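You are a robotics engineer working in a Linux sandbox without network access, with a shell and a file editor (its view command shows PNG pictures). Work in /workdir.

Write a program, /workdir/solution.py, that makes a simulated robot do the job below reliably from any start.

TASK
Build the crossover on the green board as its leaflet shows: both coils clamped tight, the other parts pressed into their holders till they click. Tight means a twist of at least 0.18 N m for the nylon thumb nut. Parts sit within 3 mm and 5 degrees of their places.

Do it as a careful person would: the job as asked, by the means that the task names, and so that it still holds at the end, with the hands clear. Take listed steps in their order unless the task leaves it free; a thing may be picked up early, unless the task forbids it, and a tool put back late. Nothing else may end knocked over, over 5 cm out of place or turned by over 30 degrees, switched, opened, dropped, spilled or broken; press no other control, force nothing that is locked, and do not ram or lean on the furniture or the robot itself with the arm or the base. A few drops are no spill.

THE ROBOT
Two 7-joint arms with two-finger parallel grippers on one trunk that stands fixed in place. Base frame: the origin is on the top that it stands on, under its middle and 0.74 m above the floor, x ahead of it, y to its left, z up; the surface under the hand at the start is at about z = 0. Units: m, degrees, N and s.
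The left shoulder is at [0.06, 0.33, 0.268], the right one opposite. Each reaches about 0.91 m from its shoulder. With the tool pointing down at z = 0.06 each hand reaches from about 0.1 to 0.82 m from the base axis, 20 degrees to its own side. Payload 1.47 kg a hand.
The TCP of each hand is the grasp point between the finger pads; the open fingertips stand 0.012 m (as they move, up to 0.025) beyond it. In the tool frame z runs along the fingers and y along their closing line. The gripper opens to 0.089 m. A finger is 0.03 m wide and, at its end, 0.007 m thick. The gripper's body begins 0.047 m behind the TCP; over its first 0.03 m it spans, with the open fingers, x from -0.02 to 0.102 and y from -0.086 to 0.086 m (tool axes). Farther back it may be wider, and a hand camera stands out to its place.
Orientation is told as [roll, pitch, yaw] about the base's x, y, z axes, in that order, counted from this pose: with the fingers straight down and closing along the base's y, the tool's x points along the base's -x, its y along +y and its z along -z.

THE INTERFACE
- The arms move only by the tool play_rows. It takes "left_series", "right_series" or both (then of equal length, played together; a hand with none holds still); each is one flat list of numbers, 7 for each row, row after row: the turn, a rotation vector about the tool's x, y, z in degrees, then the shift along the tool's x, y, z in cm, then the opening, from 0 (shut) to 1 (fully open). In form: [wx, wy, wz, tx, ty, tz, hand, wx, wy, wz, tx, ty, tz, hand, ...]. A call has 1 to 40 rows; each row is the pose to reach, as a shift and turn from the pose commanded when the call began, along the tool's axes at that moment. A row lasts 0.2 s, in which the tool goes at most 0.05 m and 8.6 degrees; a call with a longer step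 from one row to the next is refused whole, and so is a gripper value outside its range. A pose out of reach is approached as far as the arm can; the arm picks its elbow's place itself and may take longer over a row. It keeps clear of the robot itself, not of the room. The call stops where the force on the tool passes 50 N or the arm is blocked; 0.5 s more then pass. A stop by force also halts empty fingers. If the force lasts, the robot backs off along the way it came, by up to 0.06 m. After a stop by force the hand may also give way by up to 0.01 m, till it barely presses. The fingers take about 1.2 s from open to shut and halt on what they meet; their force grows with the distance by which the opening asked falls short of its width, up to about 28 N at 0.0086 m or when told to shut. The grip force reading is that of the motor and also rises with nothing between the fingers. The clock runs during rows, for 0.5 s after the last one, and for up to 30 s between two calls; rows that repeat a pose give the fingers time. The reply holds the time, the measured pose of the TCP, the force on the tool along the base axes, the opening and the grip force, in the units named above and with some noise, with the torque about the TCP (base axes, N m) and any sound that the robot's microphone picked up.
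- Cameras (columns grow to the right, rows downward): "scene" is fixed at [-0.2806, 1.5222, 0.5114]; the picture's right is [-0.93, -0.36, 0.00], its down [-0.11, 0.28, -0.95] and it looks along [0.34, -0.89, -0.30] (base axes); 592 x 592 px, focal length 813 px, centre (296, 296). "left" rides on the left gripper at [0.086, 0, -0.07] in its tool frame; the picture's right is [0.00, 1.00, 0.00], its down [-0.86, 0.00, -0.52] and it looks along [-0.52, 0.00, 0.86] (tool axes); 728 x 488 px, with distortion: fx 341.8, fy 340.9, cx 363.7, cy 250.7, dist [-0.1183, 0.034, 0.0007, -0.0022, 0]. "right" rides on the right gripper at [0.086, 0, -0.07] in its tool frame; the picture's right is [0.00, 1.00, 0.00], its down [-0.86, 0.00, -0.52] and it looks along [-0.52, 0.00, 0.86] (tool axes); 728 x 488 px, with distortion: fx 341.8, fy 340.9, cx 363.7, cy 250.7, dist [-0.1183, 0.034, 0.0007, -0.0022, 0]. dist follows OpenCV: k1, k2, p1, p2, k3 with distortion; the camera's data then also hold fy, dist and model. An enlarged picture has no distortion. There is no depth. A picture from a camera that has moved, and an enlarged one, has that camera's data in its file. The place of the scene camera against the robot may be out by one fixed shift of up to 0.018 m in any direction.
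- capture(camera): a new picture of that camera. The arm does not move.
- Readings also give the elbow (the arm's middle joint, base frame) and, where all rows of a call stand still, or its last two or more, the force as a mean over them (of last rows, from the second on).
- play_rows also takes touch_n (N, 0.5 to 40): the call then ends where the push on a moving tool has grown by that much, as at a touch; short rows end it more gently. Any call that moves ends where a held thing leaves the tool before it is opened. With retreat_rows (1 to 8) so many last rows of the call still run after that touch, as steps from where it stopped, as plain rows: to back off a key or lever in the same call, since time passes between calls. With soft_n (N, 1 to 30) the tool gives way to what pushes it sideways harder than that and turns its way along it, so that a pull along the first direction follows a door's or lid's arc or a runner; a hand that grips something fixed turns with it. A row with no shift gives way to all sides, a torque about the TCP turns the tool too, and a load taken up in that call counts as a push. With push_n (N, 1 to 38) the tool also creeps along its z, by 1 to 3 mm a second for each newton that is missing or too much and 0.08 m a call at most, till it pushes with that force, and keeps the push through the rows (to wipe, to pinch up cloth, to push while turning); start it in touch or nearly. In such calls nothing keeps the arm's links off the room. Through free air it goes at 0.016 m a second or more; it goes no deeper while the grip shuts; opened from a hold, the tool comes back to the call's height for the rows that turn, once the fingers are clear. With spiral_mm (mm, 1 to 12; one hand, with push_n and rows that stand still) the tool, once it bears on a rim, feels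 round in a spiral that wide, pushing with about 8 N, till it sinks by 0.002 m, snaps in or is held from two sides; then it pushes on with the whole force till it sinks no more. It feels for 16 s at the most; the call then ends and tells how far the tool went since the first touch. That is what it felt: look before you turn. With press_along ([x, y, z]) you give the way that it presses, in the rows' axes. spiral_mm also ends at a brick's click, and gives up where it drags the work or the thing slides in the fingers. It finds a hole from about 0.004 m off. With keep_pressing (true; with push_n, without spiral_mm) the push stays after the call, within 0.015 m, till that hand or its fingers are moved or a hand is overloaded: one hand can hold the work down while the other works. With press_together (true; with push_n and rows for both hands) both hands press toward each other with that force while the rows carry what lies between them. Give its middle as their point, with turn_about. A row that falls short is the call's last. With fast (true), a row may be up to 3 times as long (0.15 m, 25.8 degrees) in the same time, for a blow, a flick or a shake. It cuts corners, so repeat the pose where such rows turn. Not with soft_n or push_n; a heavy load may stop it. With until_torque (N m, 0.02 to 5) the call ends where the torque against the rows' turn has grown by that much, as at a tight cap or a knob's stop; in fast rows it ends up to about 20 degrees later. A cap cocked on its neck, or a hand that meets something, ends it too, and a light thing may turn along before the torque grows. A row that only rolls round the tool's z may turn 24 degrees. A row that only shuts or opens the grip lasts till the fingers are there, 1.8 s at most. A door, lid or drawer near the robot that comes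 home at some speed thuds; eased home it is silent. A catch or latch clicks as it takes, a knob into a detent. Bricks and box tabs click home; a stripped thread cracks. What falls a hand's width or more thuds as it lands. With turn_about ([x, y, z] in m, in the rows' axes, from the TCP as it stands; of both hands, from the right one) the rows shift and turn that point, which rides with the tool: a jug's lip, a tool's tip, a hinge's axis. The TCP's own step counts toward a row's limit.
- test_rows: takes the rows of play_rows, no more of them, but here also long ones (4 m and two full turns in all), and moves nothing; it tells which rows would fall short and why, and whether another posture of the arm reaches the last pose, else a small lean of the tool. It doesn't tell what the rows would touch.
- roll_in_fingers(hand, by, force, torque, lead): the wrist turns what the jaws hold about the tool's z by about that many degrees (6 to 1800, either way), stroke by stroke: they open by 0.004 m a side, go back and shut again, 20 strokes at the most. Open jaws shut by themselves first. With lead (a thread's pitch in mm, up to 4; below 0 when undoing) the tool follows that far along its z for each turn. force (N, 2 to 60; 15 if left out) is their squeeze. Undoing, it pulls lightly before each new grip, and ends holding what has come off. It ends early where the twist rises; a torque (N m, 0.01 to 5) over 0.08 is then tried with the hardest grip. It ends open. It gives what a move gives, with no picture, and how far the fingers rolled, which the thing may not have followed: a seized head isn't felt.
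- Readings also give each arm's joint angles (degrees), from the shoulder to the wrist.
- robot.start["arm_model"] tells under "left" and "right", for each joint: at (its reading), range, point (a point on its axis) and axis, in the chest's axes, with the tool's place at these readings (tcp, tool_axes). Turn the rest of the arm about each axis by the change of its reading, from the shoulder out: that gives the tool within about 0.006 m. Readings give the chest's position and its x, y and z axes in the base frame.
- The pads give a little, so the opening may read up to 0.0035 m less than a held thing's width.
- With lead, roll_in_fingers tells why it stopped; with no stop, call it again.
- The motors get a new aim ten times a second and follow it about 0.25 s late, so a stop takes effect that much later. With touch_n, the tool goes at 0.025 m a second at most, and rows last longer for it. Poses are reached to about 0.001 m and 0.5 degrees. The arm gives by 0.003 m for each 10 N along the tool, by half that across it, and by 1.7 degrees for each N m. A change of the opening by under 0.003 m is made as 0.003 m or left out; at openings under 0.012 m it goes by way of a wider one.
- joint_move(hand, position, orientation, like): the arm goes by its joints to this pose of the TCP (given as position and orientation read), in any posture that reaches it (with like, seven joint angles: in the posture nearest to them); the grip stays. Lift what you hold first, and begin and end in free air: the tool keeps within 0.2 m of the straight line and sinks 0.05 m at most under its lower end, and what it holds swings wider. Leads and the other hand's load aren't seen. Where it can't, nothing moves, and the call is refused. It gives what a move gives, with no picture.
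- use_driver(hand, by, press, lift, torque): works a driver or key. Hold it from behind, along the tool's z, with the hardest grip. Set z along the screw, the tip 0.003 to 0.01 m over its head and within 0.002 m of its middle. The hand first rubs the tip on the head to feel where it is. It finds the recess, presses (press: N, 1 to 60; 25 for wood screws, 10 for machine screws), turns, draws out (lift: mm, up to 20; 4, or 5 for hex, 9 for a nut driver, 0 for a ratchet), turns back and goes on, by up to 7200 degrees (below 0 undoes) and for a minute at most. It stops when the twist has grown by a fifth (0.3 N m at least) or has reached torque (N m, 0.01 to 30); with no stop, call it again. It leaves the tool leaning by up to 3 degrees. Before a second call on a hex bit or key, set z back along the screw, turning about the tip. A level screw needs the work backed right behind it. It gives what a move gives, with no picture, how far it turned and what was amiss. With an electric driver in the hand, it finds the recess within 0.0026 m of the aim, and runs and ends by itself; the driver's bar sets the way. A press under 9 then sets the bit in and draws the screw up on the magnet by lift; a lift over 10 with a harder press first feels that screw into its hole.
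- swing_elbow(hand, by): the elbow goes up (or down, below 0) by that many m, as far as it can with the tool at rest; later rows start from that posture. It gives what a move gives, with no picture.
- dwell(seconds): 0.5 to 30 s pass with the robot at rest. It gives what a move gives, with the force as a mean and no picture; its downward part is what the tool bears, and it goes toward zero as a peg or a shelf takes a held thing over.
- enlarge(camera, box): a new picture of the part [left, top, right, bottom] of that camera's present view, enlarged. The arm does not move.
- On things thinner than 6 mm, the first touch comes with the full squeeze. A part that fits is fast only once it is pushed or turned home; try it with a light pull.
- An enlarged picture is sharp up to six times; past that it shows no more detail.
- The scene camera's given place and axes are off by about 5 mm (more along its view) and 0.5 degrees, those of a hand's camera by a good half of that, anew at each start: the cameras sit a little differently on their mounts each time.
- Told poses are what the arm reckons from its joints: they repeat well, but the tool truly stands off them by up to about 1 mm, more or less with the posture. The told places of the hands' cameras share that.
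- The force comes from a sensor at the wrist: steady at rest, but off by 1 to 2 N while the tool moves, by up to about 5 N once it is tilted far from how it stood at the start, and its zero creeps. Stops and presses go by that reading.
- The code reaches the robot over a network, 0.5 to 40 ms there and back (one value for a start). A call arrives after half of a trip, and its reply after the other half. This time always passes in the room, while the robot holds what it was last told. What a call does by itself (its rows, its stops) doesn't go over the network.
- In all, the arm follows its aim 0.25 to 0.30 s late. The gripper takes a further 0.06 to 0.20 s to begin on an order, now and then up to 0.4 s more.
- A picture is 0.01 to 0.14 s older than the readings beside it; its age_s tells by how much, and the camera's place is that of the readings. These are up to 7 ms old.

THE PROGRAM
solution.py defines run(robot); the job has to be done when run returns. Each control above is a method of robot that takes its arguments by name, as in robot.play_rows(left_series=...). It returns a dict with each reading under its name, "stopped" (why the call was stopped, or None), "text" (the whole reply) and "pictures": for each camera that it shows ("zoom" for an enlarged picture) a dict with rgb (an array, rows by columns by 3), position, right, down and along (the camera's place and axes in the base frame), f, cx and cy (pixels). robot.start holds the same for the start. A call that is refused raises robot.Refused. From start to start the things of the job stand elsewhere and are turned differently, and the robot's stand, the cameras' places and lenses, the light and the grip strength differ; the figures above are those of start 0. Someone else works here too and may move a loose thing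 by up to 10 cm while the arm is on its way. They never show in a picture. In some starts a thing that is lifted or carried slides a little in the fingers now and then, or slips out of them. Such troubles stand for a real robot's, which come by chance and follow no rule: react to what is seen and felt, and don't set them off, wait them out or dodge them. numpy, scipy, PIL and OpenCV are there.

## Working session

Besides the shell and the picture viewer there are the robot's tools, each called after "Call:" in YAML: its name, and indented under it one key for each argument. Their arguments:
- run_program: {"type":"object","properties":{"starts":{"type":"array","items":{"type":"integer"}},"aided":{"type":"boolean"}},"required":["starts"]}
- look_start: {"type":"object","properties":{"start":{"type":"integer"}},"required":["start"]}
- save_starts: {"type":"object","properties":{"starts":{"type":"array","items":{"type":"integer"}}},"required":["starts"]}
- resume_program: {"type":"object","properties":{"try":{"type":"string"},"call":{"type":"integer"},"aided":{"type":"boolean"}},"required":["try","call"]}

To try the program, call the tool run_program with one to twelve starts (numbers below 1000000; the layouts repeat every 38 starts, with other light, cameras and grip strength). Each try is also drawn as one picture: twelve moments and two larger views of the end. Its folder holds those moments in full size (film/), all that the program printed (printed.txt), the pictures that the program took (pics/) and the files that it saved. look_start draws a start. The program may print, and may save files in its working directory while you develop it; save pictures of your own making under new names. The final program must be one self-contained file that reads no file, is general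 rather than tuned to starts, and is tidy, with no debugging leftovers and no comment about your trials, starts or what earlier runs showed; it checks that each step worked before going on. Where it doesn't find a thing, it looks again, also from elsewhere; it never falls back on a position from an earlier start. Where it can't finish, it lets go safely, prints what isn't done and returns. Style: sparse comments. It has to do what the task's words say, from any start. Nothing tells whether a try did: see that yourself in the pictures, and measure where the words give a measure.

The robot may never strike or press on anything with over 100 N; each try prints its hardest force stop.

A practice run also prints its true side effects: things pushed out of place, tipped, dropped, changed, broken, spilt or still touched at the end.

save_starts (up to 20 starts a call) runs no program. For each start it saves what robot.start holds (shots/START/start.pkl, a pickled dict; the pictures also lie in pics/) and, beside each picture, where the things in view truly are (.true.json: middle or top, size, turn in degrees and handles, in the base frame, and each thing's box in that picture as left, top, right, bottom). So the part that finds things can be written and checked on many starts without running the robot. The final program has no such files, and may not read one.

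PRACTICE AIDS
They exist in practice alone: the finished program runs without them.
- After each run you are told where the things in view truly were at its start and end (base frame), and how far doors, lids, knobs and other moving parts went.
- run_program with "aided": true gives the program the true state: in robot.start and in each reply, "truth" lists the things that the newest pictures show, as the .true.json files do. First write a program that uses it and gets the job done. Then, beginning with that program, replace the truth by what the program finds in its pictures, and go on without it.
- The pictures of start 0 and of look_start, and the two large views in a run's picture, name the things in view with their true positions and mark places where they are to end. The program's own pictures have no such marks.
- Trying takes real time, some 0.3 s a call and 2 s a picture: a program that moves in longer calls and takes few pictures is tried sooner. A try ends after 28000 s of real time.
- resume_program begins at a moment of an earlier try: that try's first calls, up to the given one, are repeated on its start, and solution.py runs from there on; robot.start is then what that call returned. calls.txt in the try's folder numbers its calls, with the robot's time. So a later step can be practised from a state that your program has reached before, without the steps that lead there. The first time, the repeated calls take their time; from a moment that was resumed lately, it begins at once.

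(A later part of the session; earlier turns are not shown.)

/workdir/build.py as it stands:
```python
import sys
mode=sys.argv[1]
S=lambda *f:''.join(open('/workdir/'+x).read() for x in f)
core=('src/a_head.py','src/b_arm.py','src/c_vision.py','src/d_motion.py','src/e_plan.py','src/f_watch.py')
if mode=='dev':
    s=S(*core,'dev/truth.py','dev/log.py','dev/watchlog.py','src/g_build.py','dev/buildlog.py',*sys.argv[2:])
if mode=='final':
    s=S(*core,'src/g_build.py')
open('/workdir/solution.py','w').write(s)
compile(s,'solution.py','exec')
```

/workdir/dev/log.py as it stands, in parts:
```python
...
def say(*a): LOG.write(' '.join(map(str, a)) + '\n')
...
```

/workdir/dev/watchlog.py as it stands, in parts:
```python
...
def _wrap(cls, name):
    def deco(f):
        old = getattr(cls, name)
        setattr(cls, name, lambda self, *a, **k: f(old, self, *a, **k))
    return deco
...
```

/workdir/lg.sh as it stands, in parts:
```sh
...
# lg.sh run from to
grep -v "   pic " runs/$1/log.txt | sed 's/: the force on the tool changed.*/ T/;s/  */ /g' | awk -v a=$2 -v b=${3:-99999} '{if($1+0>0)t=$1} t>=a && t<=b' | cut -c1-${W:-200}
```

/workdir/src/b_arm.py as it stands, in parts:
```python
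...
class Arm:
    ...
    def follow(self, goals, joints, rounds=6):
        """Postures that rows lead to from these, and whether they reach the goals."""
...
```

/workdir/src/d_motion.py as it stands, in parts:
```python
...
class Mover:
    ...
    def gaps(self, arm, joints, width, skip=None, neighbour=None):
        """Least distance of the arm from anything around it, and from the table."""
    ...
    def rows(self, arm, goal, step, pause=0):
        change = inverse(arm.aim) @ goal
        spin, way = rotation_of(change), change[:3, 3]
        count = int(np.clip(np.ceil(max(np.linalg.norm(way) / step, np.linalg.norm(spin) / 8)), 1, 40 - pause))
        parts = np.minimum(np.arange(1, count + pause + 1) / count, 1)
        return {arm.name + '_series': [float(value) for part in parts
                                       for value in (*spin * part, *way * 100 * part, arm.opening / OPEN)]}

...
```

```bash
cd /workdir && grep -n "STEP" runs/029_start30/log.txt | head -20; awk '/STEP C3/,/STEP C4/' runs/029_start30/log.txt | grep -v "   pic " | sed 's/: the force on the tool changed.*/ T/;s/  */ /g' | cut -c1-170 | head -120; grep -i refus runs/029_start30/calls.txt | head
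```

```text
63:STEP L1 large coil cpu 19
80:STEP L2 small coil cpu 20
97:STEP L1 thumb nut cpu 21
117:STEP L2 thumb nut cpu 22
156:STEP R1 white resistor cpu 27
211:STEP R2 green resistor cpu 31
265:STEP IN plug cpu 34
318:STEP OUT plug cpu 37
374:STEP C3 red capacitor cpu 41
492:STEP C4 yellow capacitor cpu 81
529:STEP C1 blue capacitor cpu 83
565:STEP C2 black capacitor cpu 85
STEP C3 red capacitor cpu 41
 852.9 joint r [ 424. -445.4 170.3] F [-0.3 0.3 0.2] w22.1 g0 [-7, -28, -11, 164, 94, 15, -101] 
 855.9 joint r [ 177.1 -400. 108.6] F [0.1 0.4 0.2] w22.1 g0 [-65, -26, -6, 168, 21, 78, -158] 
 857.3 play_ r [ 177.1 -400. 108.5] F [-0.1 0.6 -0.1] w46.0 g0 
 accept red capacitor merit 1.01 sure 36 err [ 0.2 -0.1 0. ] dz1 dy0 tilt 90/90 
 861.7 joint r [ 198.8 -404.4 130. ] F [-0.4 0.1 0. ] w46.0 g0 [-43, -26, 3, 159, 9, 80, -94] 
 867.4 joint r [ 195.5 -323.7 108.2] F [ 0. -0.1 -0.1] w46.0 g0 [41, -26, 3, 168, -22, 79, 159] 
 868.2 play_ r [ 195.5 -323.8 108.1] F [-0.1 0. -0.1] w46.0 g0 
 accept red capacitor merit 0.98 sure 35 err [0.5 1. 0. ] dz1 dy0 tilt 90/90 
 871.6 joint r [ 198.1 -318.9 108.2] F [-0.3 -0.1 0. ] w46.0 g0 [41, -24, 3, 166, -22, 78, 160] 
 872.4 play_ r [ 198.2 -318.9 108.2] F [-0.1 -0.1 0.2] w46.0 g0 
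 accept red capacitor merit 0.98 sure 32 err [0.4 0.8 0. ] dz1 dy0 tilt 90/90 
 876.2 joint r [ 269.1 -277.9 137.5] F [ 0.4 -0.3 0.3] w46.0 g0 [25, -24, 8, 156, -17, 72, 154] 
 878.8 joint r [ 417.2 -112.8 141.8] F [-0.2 0.1 0.2] w46.0 g0 [31, -13, 5, 156, 70, 10, 69] 
 881.3 joint r [ 193.7 -335.8 113. ] F [0. 0. 0.2] w46.0 g0 [39, -2, 0, 156, 159, -54, -19] 
 882.1 play_ r [ 193.9 -335.8 113. ] F [0.2 0.1 0.3] w46.0 g0 
 accept red capacitor merit 1.05 sure 39 err [0.5 0.2 0. ] dz1 dy0 tilt 90/90 
 885.2 joint r [ 194.3 -332.1 112.7] F [-0.5 0. 0.3] w46.0 g0 [40, -2, 0, 155, 159, -54, -19] 
 886.0 play_ r [ 194.3 -332.2 112.7] F [-0.5 0. 0.3] w46.0 g0 
 accept red capacitor merit 1.02 sure 40 err [0.4 0.6 0. ] dz0 dy0 tilt 90/90 
 890.6 joint r [ 409.1 -453.4 99.1] F [-0.2 0.1 0.1] w46.0 g0 [-14, -13, -3, 161, 89, 12, -89] 
 892.8 joint r [ 175.7 -403.8 108.1] F [-0.4 0.1 -0.1] w46.0 g0 [-66, -25, -7, 167, 21, 78, -158] 
 893.6 play_ r [ 175.8 -403.7 108.2] F [-0.2 0.1 0. ] w46.0 g0 
 accept red capacitor merit 0.98 sure 37 err [ 0.3 -0.1 0. ] dz0 dy0 tilt 90/90 
 896.9 joint r [ 177.8 -396.9 107.9] F [-0.2 0. 0. ] w46.0 g0 [-65, -26, -6, 168, 21, 78, -158] 
 897.7 play_ r [ 177.8 -397. 108. ] F [ 0. -0.1 -0.1] w46.0 g0 
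 accept red capacitor merit 1.01 sure 37 err [ 0.2 -0.4 0. ] dz0 dy0 tilt 90/90 
 903.2 joint r [ 215.9 -783.4 517.3] F [-0.4 0. 0.1] w46.0 g0 [-83, -36, 12, 134, -72, 21, -157] 
 904.9 joint r [ 329.2 -671.6 248.1] F [-0.8 0.2 0.2] w46.0 g0 [-72, -20, 4, 146, -115, -15, -158] 
 906.5 joint r [ 180.9 -386.6 113.3] F [-0.3 -0.1 0. ] w46.0 g0 [-65, -5, -1, 157, -159, -53, -159] 
 907.3 play_ r [ 180.9 -386.5 113.3] F [-0.2 -0.4 0. ] w46.0 g0 
 accept red capacitor merit 0.90 sure 48 err [ 0.4 -0. 0. ] dz0 dy0 tilt 90/90 
PRINT C3: the red capacitor is not where it can be taken
 910.5 joint r [ 180.3 -390.1 113.1] F [-0.2 -0.1 0.1] w46.0 g0 [-66, -4, -1, 156, -159, -53, -159] 
 911.3 play_ r [ 180.4 -390.1 113.1] F [-0.3 -0.3 0.1] w46.0 g0 
 accept red capacitor merit 0.88 sure 45 err [ 0.4 -0.3 0. ] dz0 dy0 tilt 90/90 
 914.7 joint r [ 185.4 -387.5 113. ] F [ 0. 0.2 -0.2] w46.0 g0 [-62, -2, 2, 153, -161, -54, -161] 
 915.7 play_ r [ 185.4 -387.5 112.9] F [-0.1 0.1 0.2] w52.7 g0 
 accept red capacitor merit 0.84 sure 44 err [ 0.5 -0. 0. ] dz0 dy0 tilt 90/90 
 919.5 joint r [ 205.5 -395.9 111.7] F [ 0. 0. -0.1] w52.7 g0 [-60, -4, 4, 152, -159, -51, -159] 
 920.4 joint r [ 210.7 -402.1 110.3] F [-0.3 -0.4 0. ] w52.7 g0 [-60, -4, 3, 152, -158, -50, -159] 
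 921.4 joint r [ 187.8 -388.5 111.2] F [-0.3 -0.2 -0.2] w52.7 g0 [-64, -5, -1, 157, -158, -51, -159] 
PRINT C3: joint_move was refused: it found no way there; nothing moved
 925.0 joint r [ 219.3 -424.2 108.1] F [0.2 0.1 0.5] w52.7 g0 [-64, -6, -2, 155, -152, -46, -158] 
 926.1 joint r [ 233.2 -425.3 122.1] F [ 0.1 -0.3 0. ] w52.7 g0 [-62, -11, 0, 154, -152, -47, -155] 
 927.0 joint r [ 241.9 -436.3 118.1] F [ 0.2 -0.2 -0.2] w52.7 g0 [-62, -11, 0, 154, -150, -44, -154] 
 928.1 joint r [ 219. -387.2 112.2] F [ 0.3 -0.1 -0.4] w52.7 g0 [-46, -17, -1, 159, -160, -43, -143] 
PRINT C3: joint_move was refused: it found no way there; nothing moved
 934.5 joint r [ 293.1 -500.9 164.2] F [-0.1 0. 0. ] w52.7 g0 [-41, -11, -21, 144, -148, -43, 4] 
 935.6 joint r [ 180. -387.4 113.2] F [ 0. -0.1 0.1] w52.7 g0 [-46, -2, -22, 156, -159, -53, 20] 
 936.8 play_ r [ 180.2 -387.6 113.3] F [0. 0.1 0.1] w46.0 g0 
 accept red capacitor merit 1.05 sure 38 err [0.4 0. 0. ] dz0 dy0 tilt 90/90 
 941.4 joint r [ 423.2 -381.3 99.7] F [ 0.1 -0.1 0.5] w46.0 g0 [-3, -14, -9, 162, -91, 13, 90] 
 943.5 joint r [ 195.6 -327.7 108.1] F [-0.1 -0.1 0.3] w46.0 g0 [41, -26, 2, 168, -23, 79, 159] 
 944.4 play_ r [ 195.6 -327.6 108.1] F [0.2 0.2 0.2] w46.0 g0 
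 accept red capacitor merit 1.02 sure 35 err [0.5 0.9 0. ] dz1 dy0 tilt 90/90 
 948.3 joint r [ 203.3 -326.3 107.8] F [-0.3 0. -0.1] w46.0 g0 [34, -20, 2, 163, -20, 79, 162] 
 949.3 play_ r [ 203.4 -326.2 107.8] F [-0.1 0.1 -0.1] w52.7 g0 
 accept red capacitor merit 1.00 sure 35 err [0.4 0.6 0. ] dz1 dy0 tilt 90/90 
 950.6 play_ r [ 203.4 -326.2 107.8] F [-0.1 -0.2 0.2] w52.7 g0 
 954.8 play_ r {'touch_n': 5} [ 189.7 -354.8 30.2] F [ 0.1 -0.2 -0.1] w52.7 g0 
 956.9 play_ r [ 189.8 -354.6 30.3] F [-0.2 -0.3 0.1] w31.9 g27 
 958.1 play_ r [ 203. -325.8 108.9] F [ 0.3 0. -0.3] w31.9 g27 
 held q0.71 slid [-1.7 0. 1.2] rot [0. 0. 0.] 
 inhand red capacitor err [-1.8 -0.6 0.2] dz0 dy0 tilt 90/90 board [0. 0.]
 961.3 joint r [329.6 89.5 110.4] F [ 0. -0.1 -0.5] w31.9 g27 [66, 48, 0, 69, -17, 104, 158] 
 962.2 play_ r [330.5 56.4 62.6] F [-0.2 -0.4 -0.2] w31.9 g27 
 965.4 play_ r {'touch_n': 3} [330.4 56.6 30.7] F [-0.2 0.4 0.9] w31.9 g28 stopped in row 13 (right hand) T
 966.6 play_ r [330.4 56.6 30.7] F [-0.4 0.2 0.4] w46.0 g0 
 967.8 play_ r [330.2 89.8 110.3] F [-0.1 0.1 -0.3] w46.0 g0 
 970.7 joint r [ 441.8 -247.2 329. ] F [-0.2 0.1 -0.2] w46.0 g0 [24, -1, -8, 100, -6, 100, 64] 
 973.9 joint r [ 239.9 -540.2 399.7] F [0. 0.1 0. ] w46.0 g0 [-50, -36, 0, 121, 0, 96, -60] 
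 976.7 joint l [336.7 49.5 110.1] F [-0.1 1. 0.1] w39.9 g0 [40, -3, 5, 142, 0, 42, 45] 
 977.9 play_ l [336.9 49.2 110.3] F [-0.1 1.1 0. ] w56.1 g0 
 accept red capacitor merit 0.98 sure 42 err [0.2 0.2 0. ] dz0 dy0 tilt 90/90 
 979.2 play_ l [337.8 47.6 110.3] F [-0.3 1.1 0.1] w56.1 g0 
 983.2 play_ l {'touch_n': 5} [337.7 47.9 25.8] F [-0.2 1. 0.2] w56.1 g0 
 985.1 play_ l [337.7 47.8 25.9] F [-0.3 1.1 0.5] w42.0 g27 
 986.3 play_ l [337.6 48.3 110.3] F [-0.1 0.9 -0.7] w42.0 g27 
 989.3 joint l [290.6 -61.1 202.9] F [-0.5 -0.4 0.3] w42.0 g28 [25, 24, 2, 123, 74, 99, 32] 
 990.5 play_ r [ 239.9 -540.3 399.6] F [-0.4 0.3 -0.2] w35.9 g0 
 993.2 joint r [280.2 -71.8 280.9] F [-0.4 -0.3 -0.1] w35.9 g0 [49, -27, 0, 134, 0, 73, -86] 
 held q0.63 slid [-0.1 0.4 0. ] rot [0. 0. 0.] 
 held q0.60 slid [-0.7 -1.4 0.5] rot [0. 0. 0.] 
 offer red capacitor err [-0. -0.6 0.2] dz0 dy0 tilt 0/0 sure 40
 994.3 play_ r [280.1 -72.4 281.2] F [-0.1 0. -0.2] w35.9 g0 
 997.1 play_ r {'touch_n': 4} [280.1 -71.9 227.8] F [-0.2 0.1 0.3] w35.9 g0 
 998.5 play_ r [279.9 -71.8 228.9] F [-0.1 0.2 0.2] w22.1 g28 
 999.7 play_ l [290.6 -60.9 202.7] F [-0.6 -0.4 0.4] w56.1 g0 
1000.7 play_ l [332.9 -19. 203.3] F [-0.5 -0.5 0.6] w56.1 g0 
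1003.4 joint l [239.6 539.7 400.4] F [-0.5 1.1 0. ] w56.1 g0 [-50, -36, 0, 121, 0, 96, -60] 
1008.6 joint r [ 224.5 -101.5 139.6] F [-0.1 0.2 -0.2] w22.1 g28 [51, -31, 3, 161, 2, 50, 143] 
 held q0.59 slid [-0.1 -0.2 0.7] rot [0. 0. 0.] 
 inhand red capacitor err [-0.1 -0.7 -0.1] dz0 dy0 tilt 0/0 board [-0.3 -0.2]
1009.8 play_ r [ 224.3 -102.1 74. ] F [-0.3 -0.2 0. ] w22.1 g28 
1012.5 play_ r {'touch_n': 4} [ 223.6 -101.9 57.4] F [-0.6 0. 0.5] w22.1 g28 stopped in row 11 (right hand) T
1014.3 play_ r {'push_n': 12} [ 224.1 -101.2 57. ] F [-3.7 -3. 13.6] w22.1 g28 
1016.1 play_ r {'push_n': 26} [ 223.8 -101.6 56. ] F [-6.3 -5.3 28.2] w22.1 g28 heard: snap
1017.7 play_ r [ 223.5 -101.8 56. ] F [-0.5 -0.2 0.4] w30.0 g0 
1018.9 play_ r [ 222.3 -104. 130.1] F [ 0. -0.1 -0.3] w30.0 g0 
STEP C4 yellow capacitor cpu 81
```

```bash
cd /workdir && awk '/STEP C2/,/END/' runs/029_start28/log.txt | sed 's/: the force on the tool changed.*/ T/;s/  */ /g' | cut -c1-170 | head -50; ls runs/029_start28; cat runs/029_start30/calls.txt | sed -n 1,5p | cut -c1-300
```

```text
STEP C2 black capacitor cpu 42
 948.9 joint l [525.6 277.1 321.1] F [ 0.6 -0.4 0.1] w37.7 g0 [10, -2, -2, 104, -2, 78, -82] 
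 951.5 joint l [241. 540.2 400.1] F [ 0.5 -0.4 0.2] w37.7 g0 [-50, -36, 0, 121, 0, 96, -60] 
 953.6 joint r [ 185.6 -380.7 112.6] F [-0.2 0.4 0. ] w43.2 g0 [-26, -34, 0, 167, 2, 76, 4] 
 954.6 play_ r [ 185.7 -380.8 112.6] F [-0.1 0.5 0.2] w49.9 g0 
 pic 63 sight
 accept black capacitor merit 0.75 sure 13 err [ 4.9 -2.4 0. ] dz179 dy0 tilt 90/90 BIGERR 
 956.3 joint r [ 187.4 -381.6 112.6] F [-0.2 0.4 0.2] w49.9 g0 [-26, -34, 0, 166, 2, 75, 3] 
 957.1 play_ r [ 187.2 -381.5 112.5] F [-0.1 0.4 0.1] w49.9 g0 
 pic 64 sight
 accept black capacitor merit 0.73 sure 13 err [ 5.3 -2.3 0. ] dz179 dy0 tilt 90/90 BIGERR 
 958.2 play_ r [ 187.2 -381.5 112.5] F [0. 0.3 0. ] w49.9 g0 
 962.2 play_ r {'touch_n': 5} [ 169.1 -371.1 29.8] F [-0.2 0.2 0.3] w49.9 g0 
 963.3 play_ r [ 168.9 -371.1 29.8] F [-0.2 0.3 0.5] w36.0 g28 
 964.5 play_ r [ 186.7 -381.2 112.4] F [-0.2 0.4 -0.3] w36.0 g28 
 pic 65 held
 held q0.57 slid [-2.7 -0.2 -0.4] rot [0. 0. 0.] 
 inhand black capacitor err [ 2.7 0.3 -2.8] dz1 dy0 tilt 90/90 BIGERR board [0. 0.]
 967.7 joint r [141.4 9.8 111.2] F [0.1 0.1 0.1] w36.0 g28 [69, 9, 4, 126, 6, 73, 10] 
 968.7 play_ r [130.8 -8.4 58.7] F [ 0.1 0.3 -0.2] w36.0 g28 
 971.6 play_ r {'touch_n': 3} [131.5 -8.1 30.1] F [-0.1 0. 0.9] w36.0 g28 stopped in row 12 (right hand) T
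 972.8 play_ r [131.5 -8.2 30.1] F [0. 0.1 0. ] w49.9 g0 
 974.0 play_ r [140.8 8.4 111.3] F [-0.3 0. -0.3] w49.9 g0 
 976.1 joint r [ 394.4 -248.6 266.4] F [-0.2 0.2 -0.1] w49.9 g0 [10, -14, 1, 124, 3, 84, -25] 
 978.2 joint r [ 239.9 -540.1 399.7] F [-0.1 0.4 -0.1] w49.9 g0 [-50, -36, 0, 121, 0, 96, -60] 
 981.0 joint l [403. 245.8 256.7] F [ 0.2 -0.6 0.1] w37.7 g0 [13, -24, 0, 135, 0, 68, -6] 
 983.2 joint l [140.6 -16. 112.1] F [ 0.4 -0.8 0.1] w37.7 g0 [79, -11, -2, 150, -1, 41, 47] 
 984.0 play_ l [141. -15.8 112.3] F [ 0.7 -0.6 0.1] w37.7 g0 
 pic 66 sight
 accept black capacitor merit 0.81 sure 18 err [0.1 0. 0. ] dz0 dy0 tilt 90/90 MOVED 6
 985.0 play_ l [137.2 -20.5 111.7] F [ 0.5 -0.7 0.3] w37.7 g0 
 989.0 play_ l {'touch_n': 5} [137.2 -21.3 26.2] F [ 0.6 -0.6 0.4] w37.7 g0 
 990.4 play_ l [137.2 -21.4 26.4] F [ 0.5 -0.7 0.5] w21.5 g28 
 991.5 play_ l [137.5 -20.6 111.7] F [ 0.4 -0.9 -0.1] w21.5 g28 
 994.6 joint l [290.9 -80.9 197.4] F [-0.3 0. -1.3] w21.5 g28 [28, 27, 1, 120, 76, 98, 32] 
 995.6 play_ r [ 240.1 -540. 399.6] F [-0.2 0.3 0.1] w36.0 g0 
 999.0 joint r [280. -92.2 283.7] F [-0.2 0.1 0. ] w36.0 g0 [47, -30, 0, 136, 0, 74, -88] 
 pic 67 offer
 pic 68 offer
 held q0.49 slid [-0.3 0.4 -0.1] rot [0. 0. 0.] 
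 held q0.35 slid [-0.4 0.1 0.5] rot [0. 0. 0.] 
 offer black capacitor err [-0.5 0. 0.1] dz0 dy0 tilt 0/0 sure 63
1000.1 play_ r [280.1 -92. 283. ] F [-0.1 0.4 0. ] w36.0 g0 
1002.5 play_ r {'touch_n': 4} [280.6 -92.8 241. ] F [-0.3 0.1 0.2] w36.0 g0 
1003.9 play_ r [280.6 -92.7 241.1] F [-0.1 0.5 0.2] w22.0 g28 
1004.8 play_ l [290.6 -80.9 197.6] F [ 0.2 -0.1 -1.1] w35.1 g0 
1005.8 play_ l [333.5 -38.5 197.9] F [-0.1 0.1 -1.3] w35.1 g0 
1008.7 joint l [239.4 540.6 399.8] F [ 0.6 -0.5 0.1] w35.1 g0 [-50, -37, 0, 121, 0, 96, -60] 
1010.3 joint r [ 345.5 -267.3 154.1] F [-0.1 0.4 0.1] w22.0 g28 [13, -30, -1, 158, 0, 53, -57] 
 pic 69 seat
calib.pkl
calls.txt
data
film
film.png
log.txt
pics
printed.txt
seen.json
solution.py
start.pkl
states
world.pkl
1 1.4 s play_rows
2 2.6 s play_rows
3 5.8 s joint_move
4 7.9 s joint_move
5 8.0 s capture
```

```bash
cd /workdir && python3 build.py final && python3 dev/undefined.py; wc -l solution.py; awk 'length>120' solution.py | wc -l
```

```text
undefined [] []
unused []
1757 solution.py
25
```

Call:
run_program:
  starts: [27,36,37]

```text
start 27: the program ran to its end; ended at 1122 s after 487 calls; force stops 0; side effects: none; picture: runs/030_start27/film.png
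truly, at the start (base frame, m): large coil middle [0.337, 0.078, 0.014], turned -142.0 degrees; small coil middle [0.174, -0.339, 0.01], turned 87.0 degrees; nylon thumb nut middle [0.256, -0.356, 0.008], turned -27.0 degrees; nylon thumb nut middle [0.309, 0.204, 0.008], turned 131.0 degrees; ceramic resistor middle [0.429, -0.045, 0.007], turned -106.0 degrees; ceramic resistor middle [0.127, -0.133, 0.006], turned 122.0 degrees; terminal plug middle [0.423, -0.215, 0.007], turned -85.0 degrees; terminal plug middle [0.145, -0.049, 0.007], turned -87.0 degrees; film capacitor middle [0.311, -0.474, 0.011], turned -5.0 degrees; film capacitor middle [0.185, 0.157, 0.008], turned -26.0 degrees; round capacitor middle [0.359, -0.338, 0.015], turned 55.0 degrees; round capacitor middle [0.125, 0.013, 0.011], turned -123.0 degrees; crossover board middle [0.3, -0.13, 0.035], turned -90.0 degrees; crossover leaflet middle [0.589, -0.103, 0.133], turned -87.0 degrees
truly, at the end (base frame, m): large coil middle [0.335, -0.05, 0.035], turned -148.0 degrees; small coil middle [0.342, -0.219, 0.031], turned -165.0 degrees; nylon thumb nut middle [0.342, -0.218, 0.049], turned -4.0 degrees; nylon thumb nut middle [0.335, -0.05, 0.057], turned 122.0 degrees; ceramic resistor middle [0.292, -0.138, 0.031], turned 90.0 degrees; ceramic resistor middle [0.248, -0.138, 0.03], turned 90.0 degrees; terminal plug middle [0.244, -0.218, 0.032], turned 90.0 degrees; terminal plug middle [0.236, -0.042, 0.032], turned 90.0 degrees; film capacitor middle [0.274, -0.052, 0.037], turned 90.0 degrees; film capacitor middle [0.288, -0.216, 0.034], turned 90.0 degrees; round capacitor middle [0.346, -0.118, 0.044], turned -81.0 degrees; round capacitor middle [0.346, -0.166, 0.039],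 turned 30.0 degrees; window brace middle [0.239, -0.585, 0.047], turned -90.0 degrees; window brace middle [0.291, -0.585, 0.047], turned -90.0 degrees; brace rack middle [0.265, -0.585, 0.014], turned -90.0 degrees; driver cover middle [0.29, 0.625, 0.022], turned -90.0 degrees
L2: the hand met something on its way down
L2: the small coil slipped out of the right hand
L2: no way to take hold of the small coil
L2: the fingers did not close on the small coil
L2: the small coil slipped out of the left hand

start 36: the program ran to its end; ended at 1034 s after 444 calls; force stops 0; side effects: none; picture: runs/030_start36/film.png
truly, at the start (base frame, m): large coil middle [0.234, 0.006, 0.014], turned -124.0 degrees; small coil middle [0.114, -0.469, 0.01], turned 66.0 degrees; nylon thumb nut middle [0.339, -0.481, 0.008], turned 148.0 degrees; nylon thumb nut middle [0.158, -0.111, 0.008], turned 9.0 degrees; ceramic resistor middle [0.309, 0.064, 0.007], turned 80.0 degrees; ceramic resistor middle [0.555, -0.498, 0.006], turned -84.0 degrees; terminal plug middle [0.435, -0.344, 0.007], turned 57.0 degrees; film capacitor middle [0.161, 0.12, 0.008], turned -1.0 degrees; round capacitor middle [0.207, -0.449, 0.015], turned -111.0 degrees; round capacitor middle [0.363, -0.002, 0.011], turned -140.0 degrees; crossover board middle [0.3, -0.23, 0.035], turned -90.0 degrees; crossover leaflet middle [0.614, -0.231, 0.133], turned -92.0 degrees; felt pad middle [0.385, -0.64, 0.01], turned 90.0 degrees; window brace middle [0.291, -0.685, 0.047], turned -90.0 degrees; window brace middle [0.239, -0.685, 0.047], turned -90.0 degrees; felt pad middle [0.465, -0.695, 0.01], turned 90.0 degrees
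truly, at the end (base frame, m): large coil middle [0.336, -0.151, 0.035], turned -149.0 degrees; small coil middle [0.343, -0.318, 0.031], turned -128.0 degrees; nylon thumb nut middle [0.335, -0.15, 0.057], turned 122.0 degrees; nylon thumb nut middle [0.342, -0.318, 0.049], turned -25.0 degrees; ceramic resistor middle [0.292, -0.238, 0.031], turned 90.0 degrees; ceramic resistor middle [0.248, -0.238, 0.03], turned 90.0 degrees; terminal plug middle [0.236, -0.142, 0.032], turned 90.0 degrees; terminal plug middle [0.244, -0.318, 0.032], turned 90.0 degrees; film capacitor middle [0.274, -0.152, 0.037], turned 90.0 degrees; film capacitor middle [0.288, -0.316, 0.034], turned 90.0 degrees; round capacitor middle [0.346, -0.218, 0.044], turned -30.0 degrees; round capacitor middle [0.346, -0.267, 0.039], turned -17.0 degrees; window brace middle [0.239, -0.685, 0.047], turned -90.0 degrees; window brace middle [0.291, -0.685, 0.047], turned -90.0 degrees; driver cover middle [0.29, 0.525, 0.022], turned -90.0 degrees; horn driver middle [0.24, 0.72, 0.062], turned -90.0 degrees

start 37: the program ran to its end; ended at 1105 s after 475 calls; force stops 0; side effects: none; picture: runs/030_start37/film.png
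truly, at the start (base frame, m): large coil middle [0.023, 0.233, 0.014], turned 66.0 degrees; small coil middle [0.161, -0.154, 0.01], turned -32.0 degrees; nylon thumb nut middle [0.427, 0.035, 0.008], turned -103.0 degrees; nylon thumb nut middle [0.151, 0.267, 0.008], turned 180.0 degrees; ceramic resistor middle [0.461, 0.261, 0.007], turned 88.0 degrees; ceramic resistor middle [0.295, -0.229, 0.006], turned 84.0 degrees; terminal plug middle [0.251, -0.16, 0.007], turned -166.0 degrees; terminal plug middle [0.338, 0.243, 0.007], turned -175.0 degrees; film capacitor middle [0.166, 0.072, 0.011], turned 123.0 degrees; film capacitor middle [0.098, 0.218, 0.008], turned -69.0 degrees; round capacitor middle [0.445, -0.162, 0.015], turned -143.0 degrees; round capacitor middle [0.31, 0.18, 0.011], turned 79.0 degrees; felt pad middle [0.465, -0.445, 0.01], turned 90.0 degrees; felt pad middle [0.385, -0.39, 0.01], turned 90.0 degrees; felt pad middle [0.38, -0.485, 0.01], turned 90.0 degrees; window brace middle [0.291, -0.435, 0.047], turned -90.0 degrees
truly, at the end (base frame, m): large coil middle [0.335, 0.099, 0.035], turned -131.0 degrees; small coil middle [0.341, -0.068, 0.031], turned -114.0 degrees; nylon thumb nut middle [0.335, 0.1, 0.057], turned -100.0 degrees; nylon thumb nut middle [0.342, -0.068, 0.049], turned -145.0 degrees; ceramic resistor middle [0.292, 0.012, 0.031], turned 90.0 degrees; ceramic resistor middle [0.248, 0.012, 0.03], turned 90.0 degrees; terminal plug middle [0.244, -0.068, 0.032], turned 90.0 degrees; terminal plug middle [0.236, 0.108, 0.032], turned 90.0 degrees; film capacitor middle [0.274, 0.098, 0.037], turned 90.0 degrees; film capacitor middle [0.288, -0.066, 0.034], turned 90.0 degrees; round capacitor middle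 [0.345, 0.032, 0.044], turned -39.0 degrees; round capacitor middle [0.345, -0.017, 0.039], turned 24.0 degrees; window brace middle [0.239, -0.435, 0.047], turned -90.0 degrees; window brace middle [0.291, -0.435, 0.047], turned -90.0 degrees; small speaker cabinet middle [0.28, -0.71, 0.05], turned -90.0 degrees; brace rack middle [0.265, -0.435, 0.014], turned -90.0 degrees
R1: the fingers did not close on the white resistor
C2: the black capacitor is the other way round
```

View /workdir/runs/030_start27/film.png

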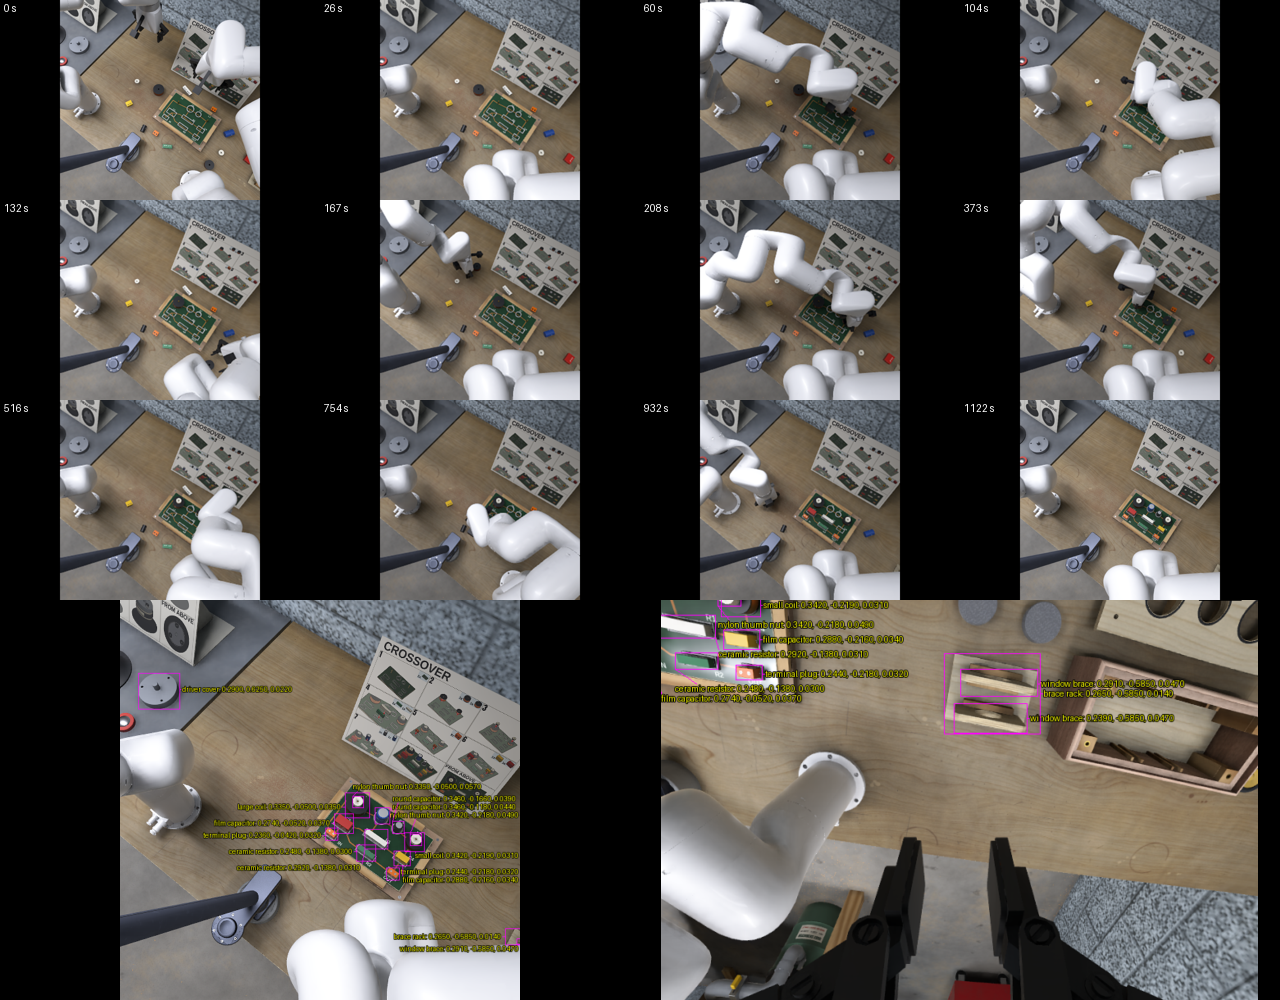

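```bash
cd /workdir && ls runs/030_start27/ runs/030_start27/pics | head -70 | tr '\n' ' '; echo; awk '{printf "%s:%s:%s ", $1,$2,substr($4,1,5)} NR>170{exit}' runs/030_start27/calls.txt | cut -c 900-; cat mont.py
```

```text
runs/030_start27/: calls.txt film film.png pics printed.txt solution.py  runs/030_start27/pics: 000_left.json 000_left.png 000_right.json 000_right.png 000_scene.json 000_scene.png 006_left.json 006_left.png 009_left.json 009_left.png 011_left.json 011_left.png 013_left.json 013_left.png 016_left.json 016_left.png 018_left.json 018_left.png 020_left.json 020_left.png 024_right.json 024_right.png 027_right.json 027_right.png 029_right.json 029_right.png 031_right.json 031_right.png 034_right.json 034_right.png 036_right.json 036_right.png 038_right.json 038_right.png 043_left.json 043_left.png 046_left.json 046_left.png 048_left.json 048_left.png 054_right.json 054_right.png 056_right.json 056_right.png 059_right.json 059_right.png 063_right.json 063_right.png 071_right.json 071_right.png 081_right.json 081_right.png 085_right.json 085_right.png 095_right.json 095_right.png 102_right.json 102_right.png 111_left.json 111_left.png 114_left.json 
3:captu 66:117.7:test_ 67:121.0:joint 68:121.7:play_ 69:121.8:captu 70:122.1:test_ 71:122.9:play_ 72:126.2:play_ 73:127.2:play_ 74:128.2:play_ 75:131.7:joint 76:132.7:play_ 77:132.7:captu 78:133.1:test_ 79:133.8:play_ 80:137.9:play_ 81:139.8:play_ 82:140.9:play_ 83:141.1:captu 84:143.4:joint 85:145.3:joint 86:146.7:joint 87:147.4:play_ 88:150.4:joint 89:152.2:joint 90:154.5:joint 91:154.5:captu 92:157.6:joint 93:157.6:captu 94:159.6:joint 95:161.7:play_ 96:161.7:captu 97:162.1:test_ 98:162.8:play_ 99:166.8:play_ 100:168.3:play_ 101:170.0:play_ 102:171.2:play_ 103:172.3:joint 104:173.1:play_ 105:173.1:captu 106:174.6:joint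 107:175.4:play_ 108:175.4:captu 109:175.7:test_ 110:176.5:play_ 111:180.4:play_ 112:182.2:play_ 113:183.5:play_ 114:184.2:play_ 115:185.5:joint 116:187.4:play_ 117:187.4:captu 118:188.9:joint 119:190.2:play_ 120:190.2:captu 121:190.6:test_ 122:191.3:play_ 123:195.2:play_ 124:197.1:play_ 125:198.4:play_ 126:199.6:joint 127:202.1:joint 128:202.1:captu 129:203.2:play_ 130:208.5:play_ 131:210.2:play_ 132:211.3:play_ 133:214.0:joint 134:215.1:play_ 135:215.2:captu 136:215.5:test_ 137:216.2:play_ 138:220.4:play_ 139:221.5:play_ 140:222.6:play_ 141:225.2:joint 142:225.2:captu 143:227.1:play_ 144:229.7:play_ 145:246.8:play_ 146:311.7:roll_ 147:373.4:roll_ 148:398.8:roll_ 149:399.9:play_ 150:405.5:joint 151:407.6:joint 152:410.5:joint 153:412.1:play_ 154:412.1:captu 155:412.4:test_ 156:413.1:play_ 157:417.1:play_ 158:418.4:play_ 159:419.6:play_ 160:419.8:captu 161:422.5:joint 162:423.5:play_ 163:426.6:play_ 164:427.8:play_ 165:429.0:play_ 166:430.6:joint 167:431.3:play_ 168:431.3:captu 169:431.6:test_ 170:432.4:play_ 171:436.5:play_ 
import pickle,numpy as np,cv2
for k in range(4):
    ims=[]
    for s in range(k*12,min(38,k*12+12)):
        d=pickle.load(open(f'shots/{s}/start.pkl','rb'))
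        im=cv2.resize(d['pictures']['scene']['rgb'][:,:,::-1],(480,480)).copy()
        cv2.putText(im,str(s),(5,25),0,1,(0,0,255),2)
        ims.append(im)
    while len(ims)%4: ims.append(ims[0]*0)
    cv2.imwrite(f'view/m{k}.jpg',np.vstack([np.hstack(ims[i:i+4]) for i in range(0,len(ims),4)]))
```

```bash
cd /workdir && cat > dev/sheet.py <<'E'
import sys,glob,cv2,numpy as np,os
run,a,b=sys.argv[1],int(sys.argv[2]),int(sys.argv[3]); cols=int(sys.argv[4]) if len(sys.argv)>4 else 4
fs=[f for f in sorted(glob.glob(f'/workdir/runs/{run}/pics/*.png')) if a<=int(os.path.basename(f).split('_')[0])<=b]
w=1456//cols; h=w*488//728; ims=[]
for f in fs:
    im=cv2.resize(cv2.imread(f),(w,h),interpolation=cv2.INTER_AREA); cv2.putText(im,os.path.basename(f)[:-4],(4,16),0,.55,(0,0,255),2); ims.append(im)
while len(ims)%cols: ims.append(ims[0]*0)
cv2.imwrite('/workdir/view/a.jpg',np.vstack([np.hstack(ims[i:i+cols]) for i in range(0,len(ims),cols)]))
E
python3 dev/sheet.py 030_start27 80 160
```

```text
(no output)
```

View /workdir/view/a.jpg

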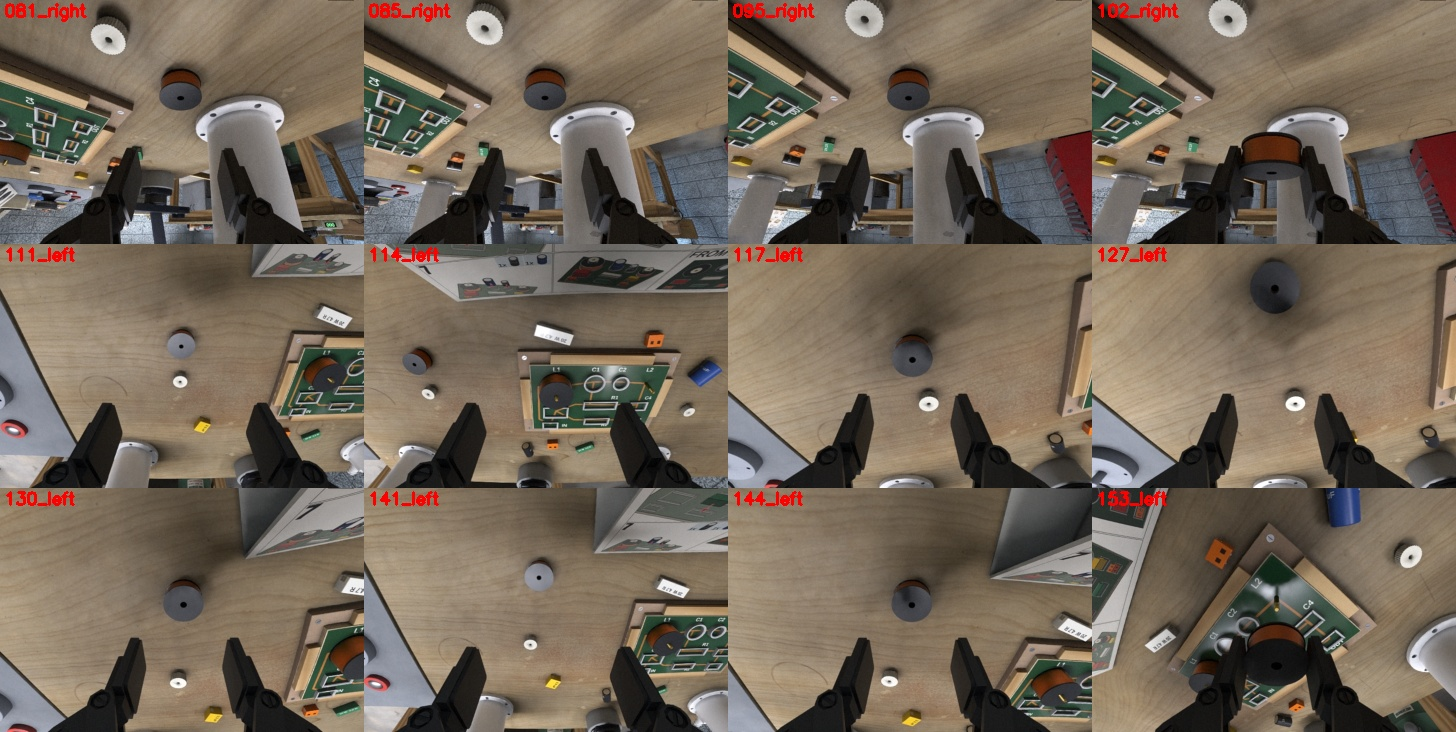

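```bash
cd /workdir && cat >> dev/watchlog.py <<'E'
@_wrap(Mover, 'reaches')
def _(old, self, arm, goal):
    text = self.robot.test_rows(**self.rows(arm, goal, 0.02))['text']
    if 'short' in text: say('   TESTROWS', goal[:3, 3] * 1000, text[:300].replace('\n', ' | '))
    return 'short' not in text
@_wrap(Planner, 'can_descend')
def _(old, self, arm, goal, thing):
    joints, reached = arm.follow(goal[None], arm.joints[None], 10); gap, height = self.gaps(arm, joints, arm.opening, thing)
    ok = old(self, arm, goal, thing)
    if not ok: say('   NODESCENT', reached, gap * 1000, height * 1000, np.degrees(joints[0]).round())
    return ok
E
cat >> dev/log.py <<'E'
_call2 = Mover.call
def refused_call(self, control, **k):
    try: return _call2(self, control, **k)
    except NoWay as e: say('   REFUSED', str(e)[:150], np.array(k.get('position', 0)) * 1000, np.round(k.get('like', 0))); raise
Mover.call = refused_call
E
python3 build.py dev
```

```text
(no output)
```

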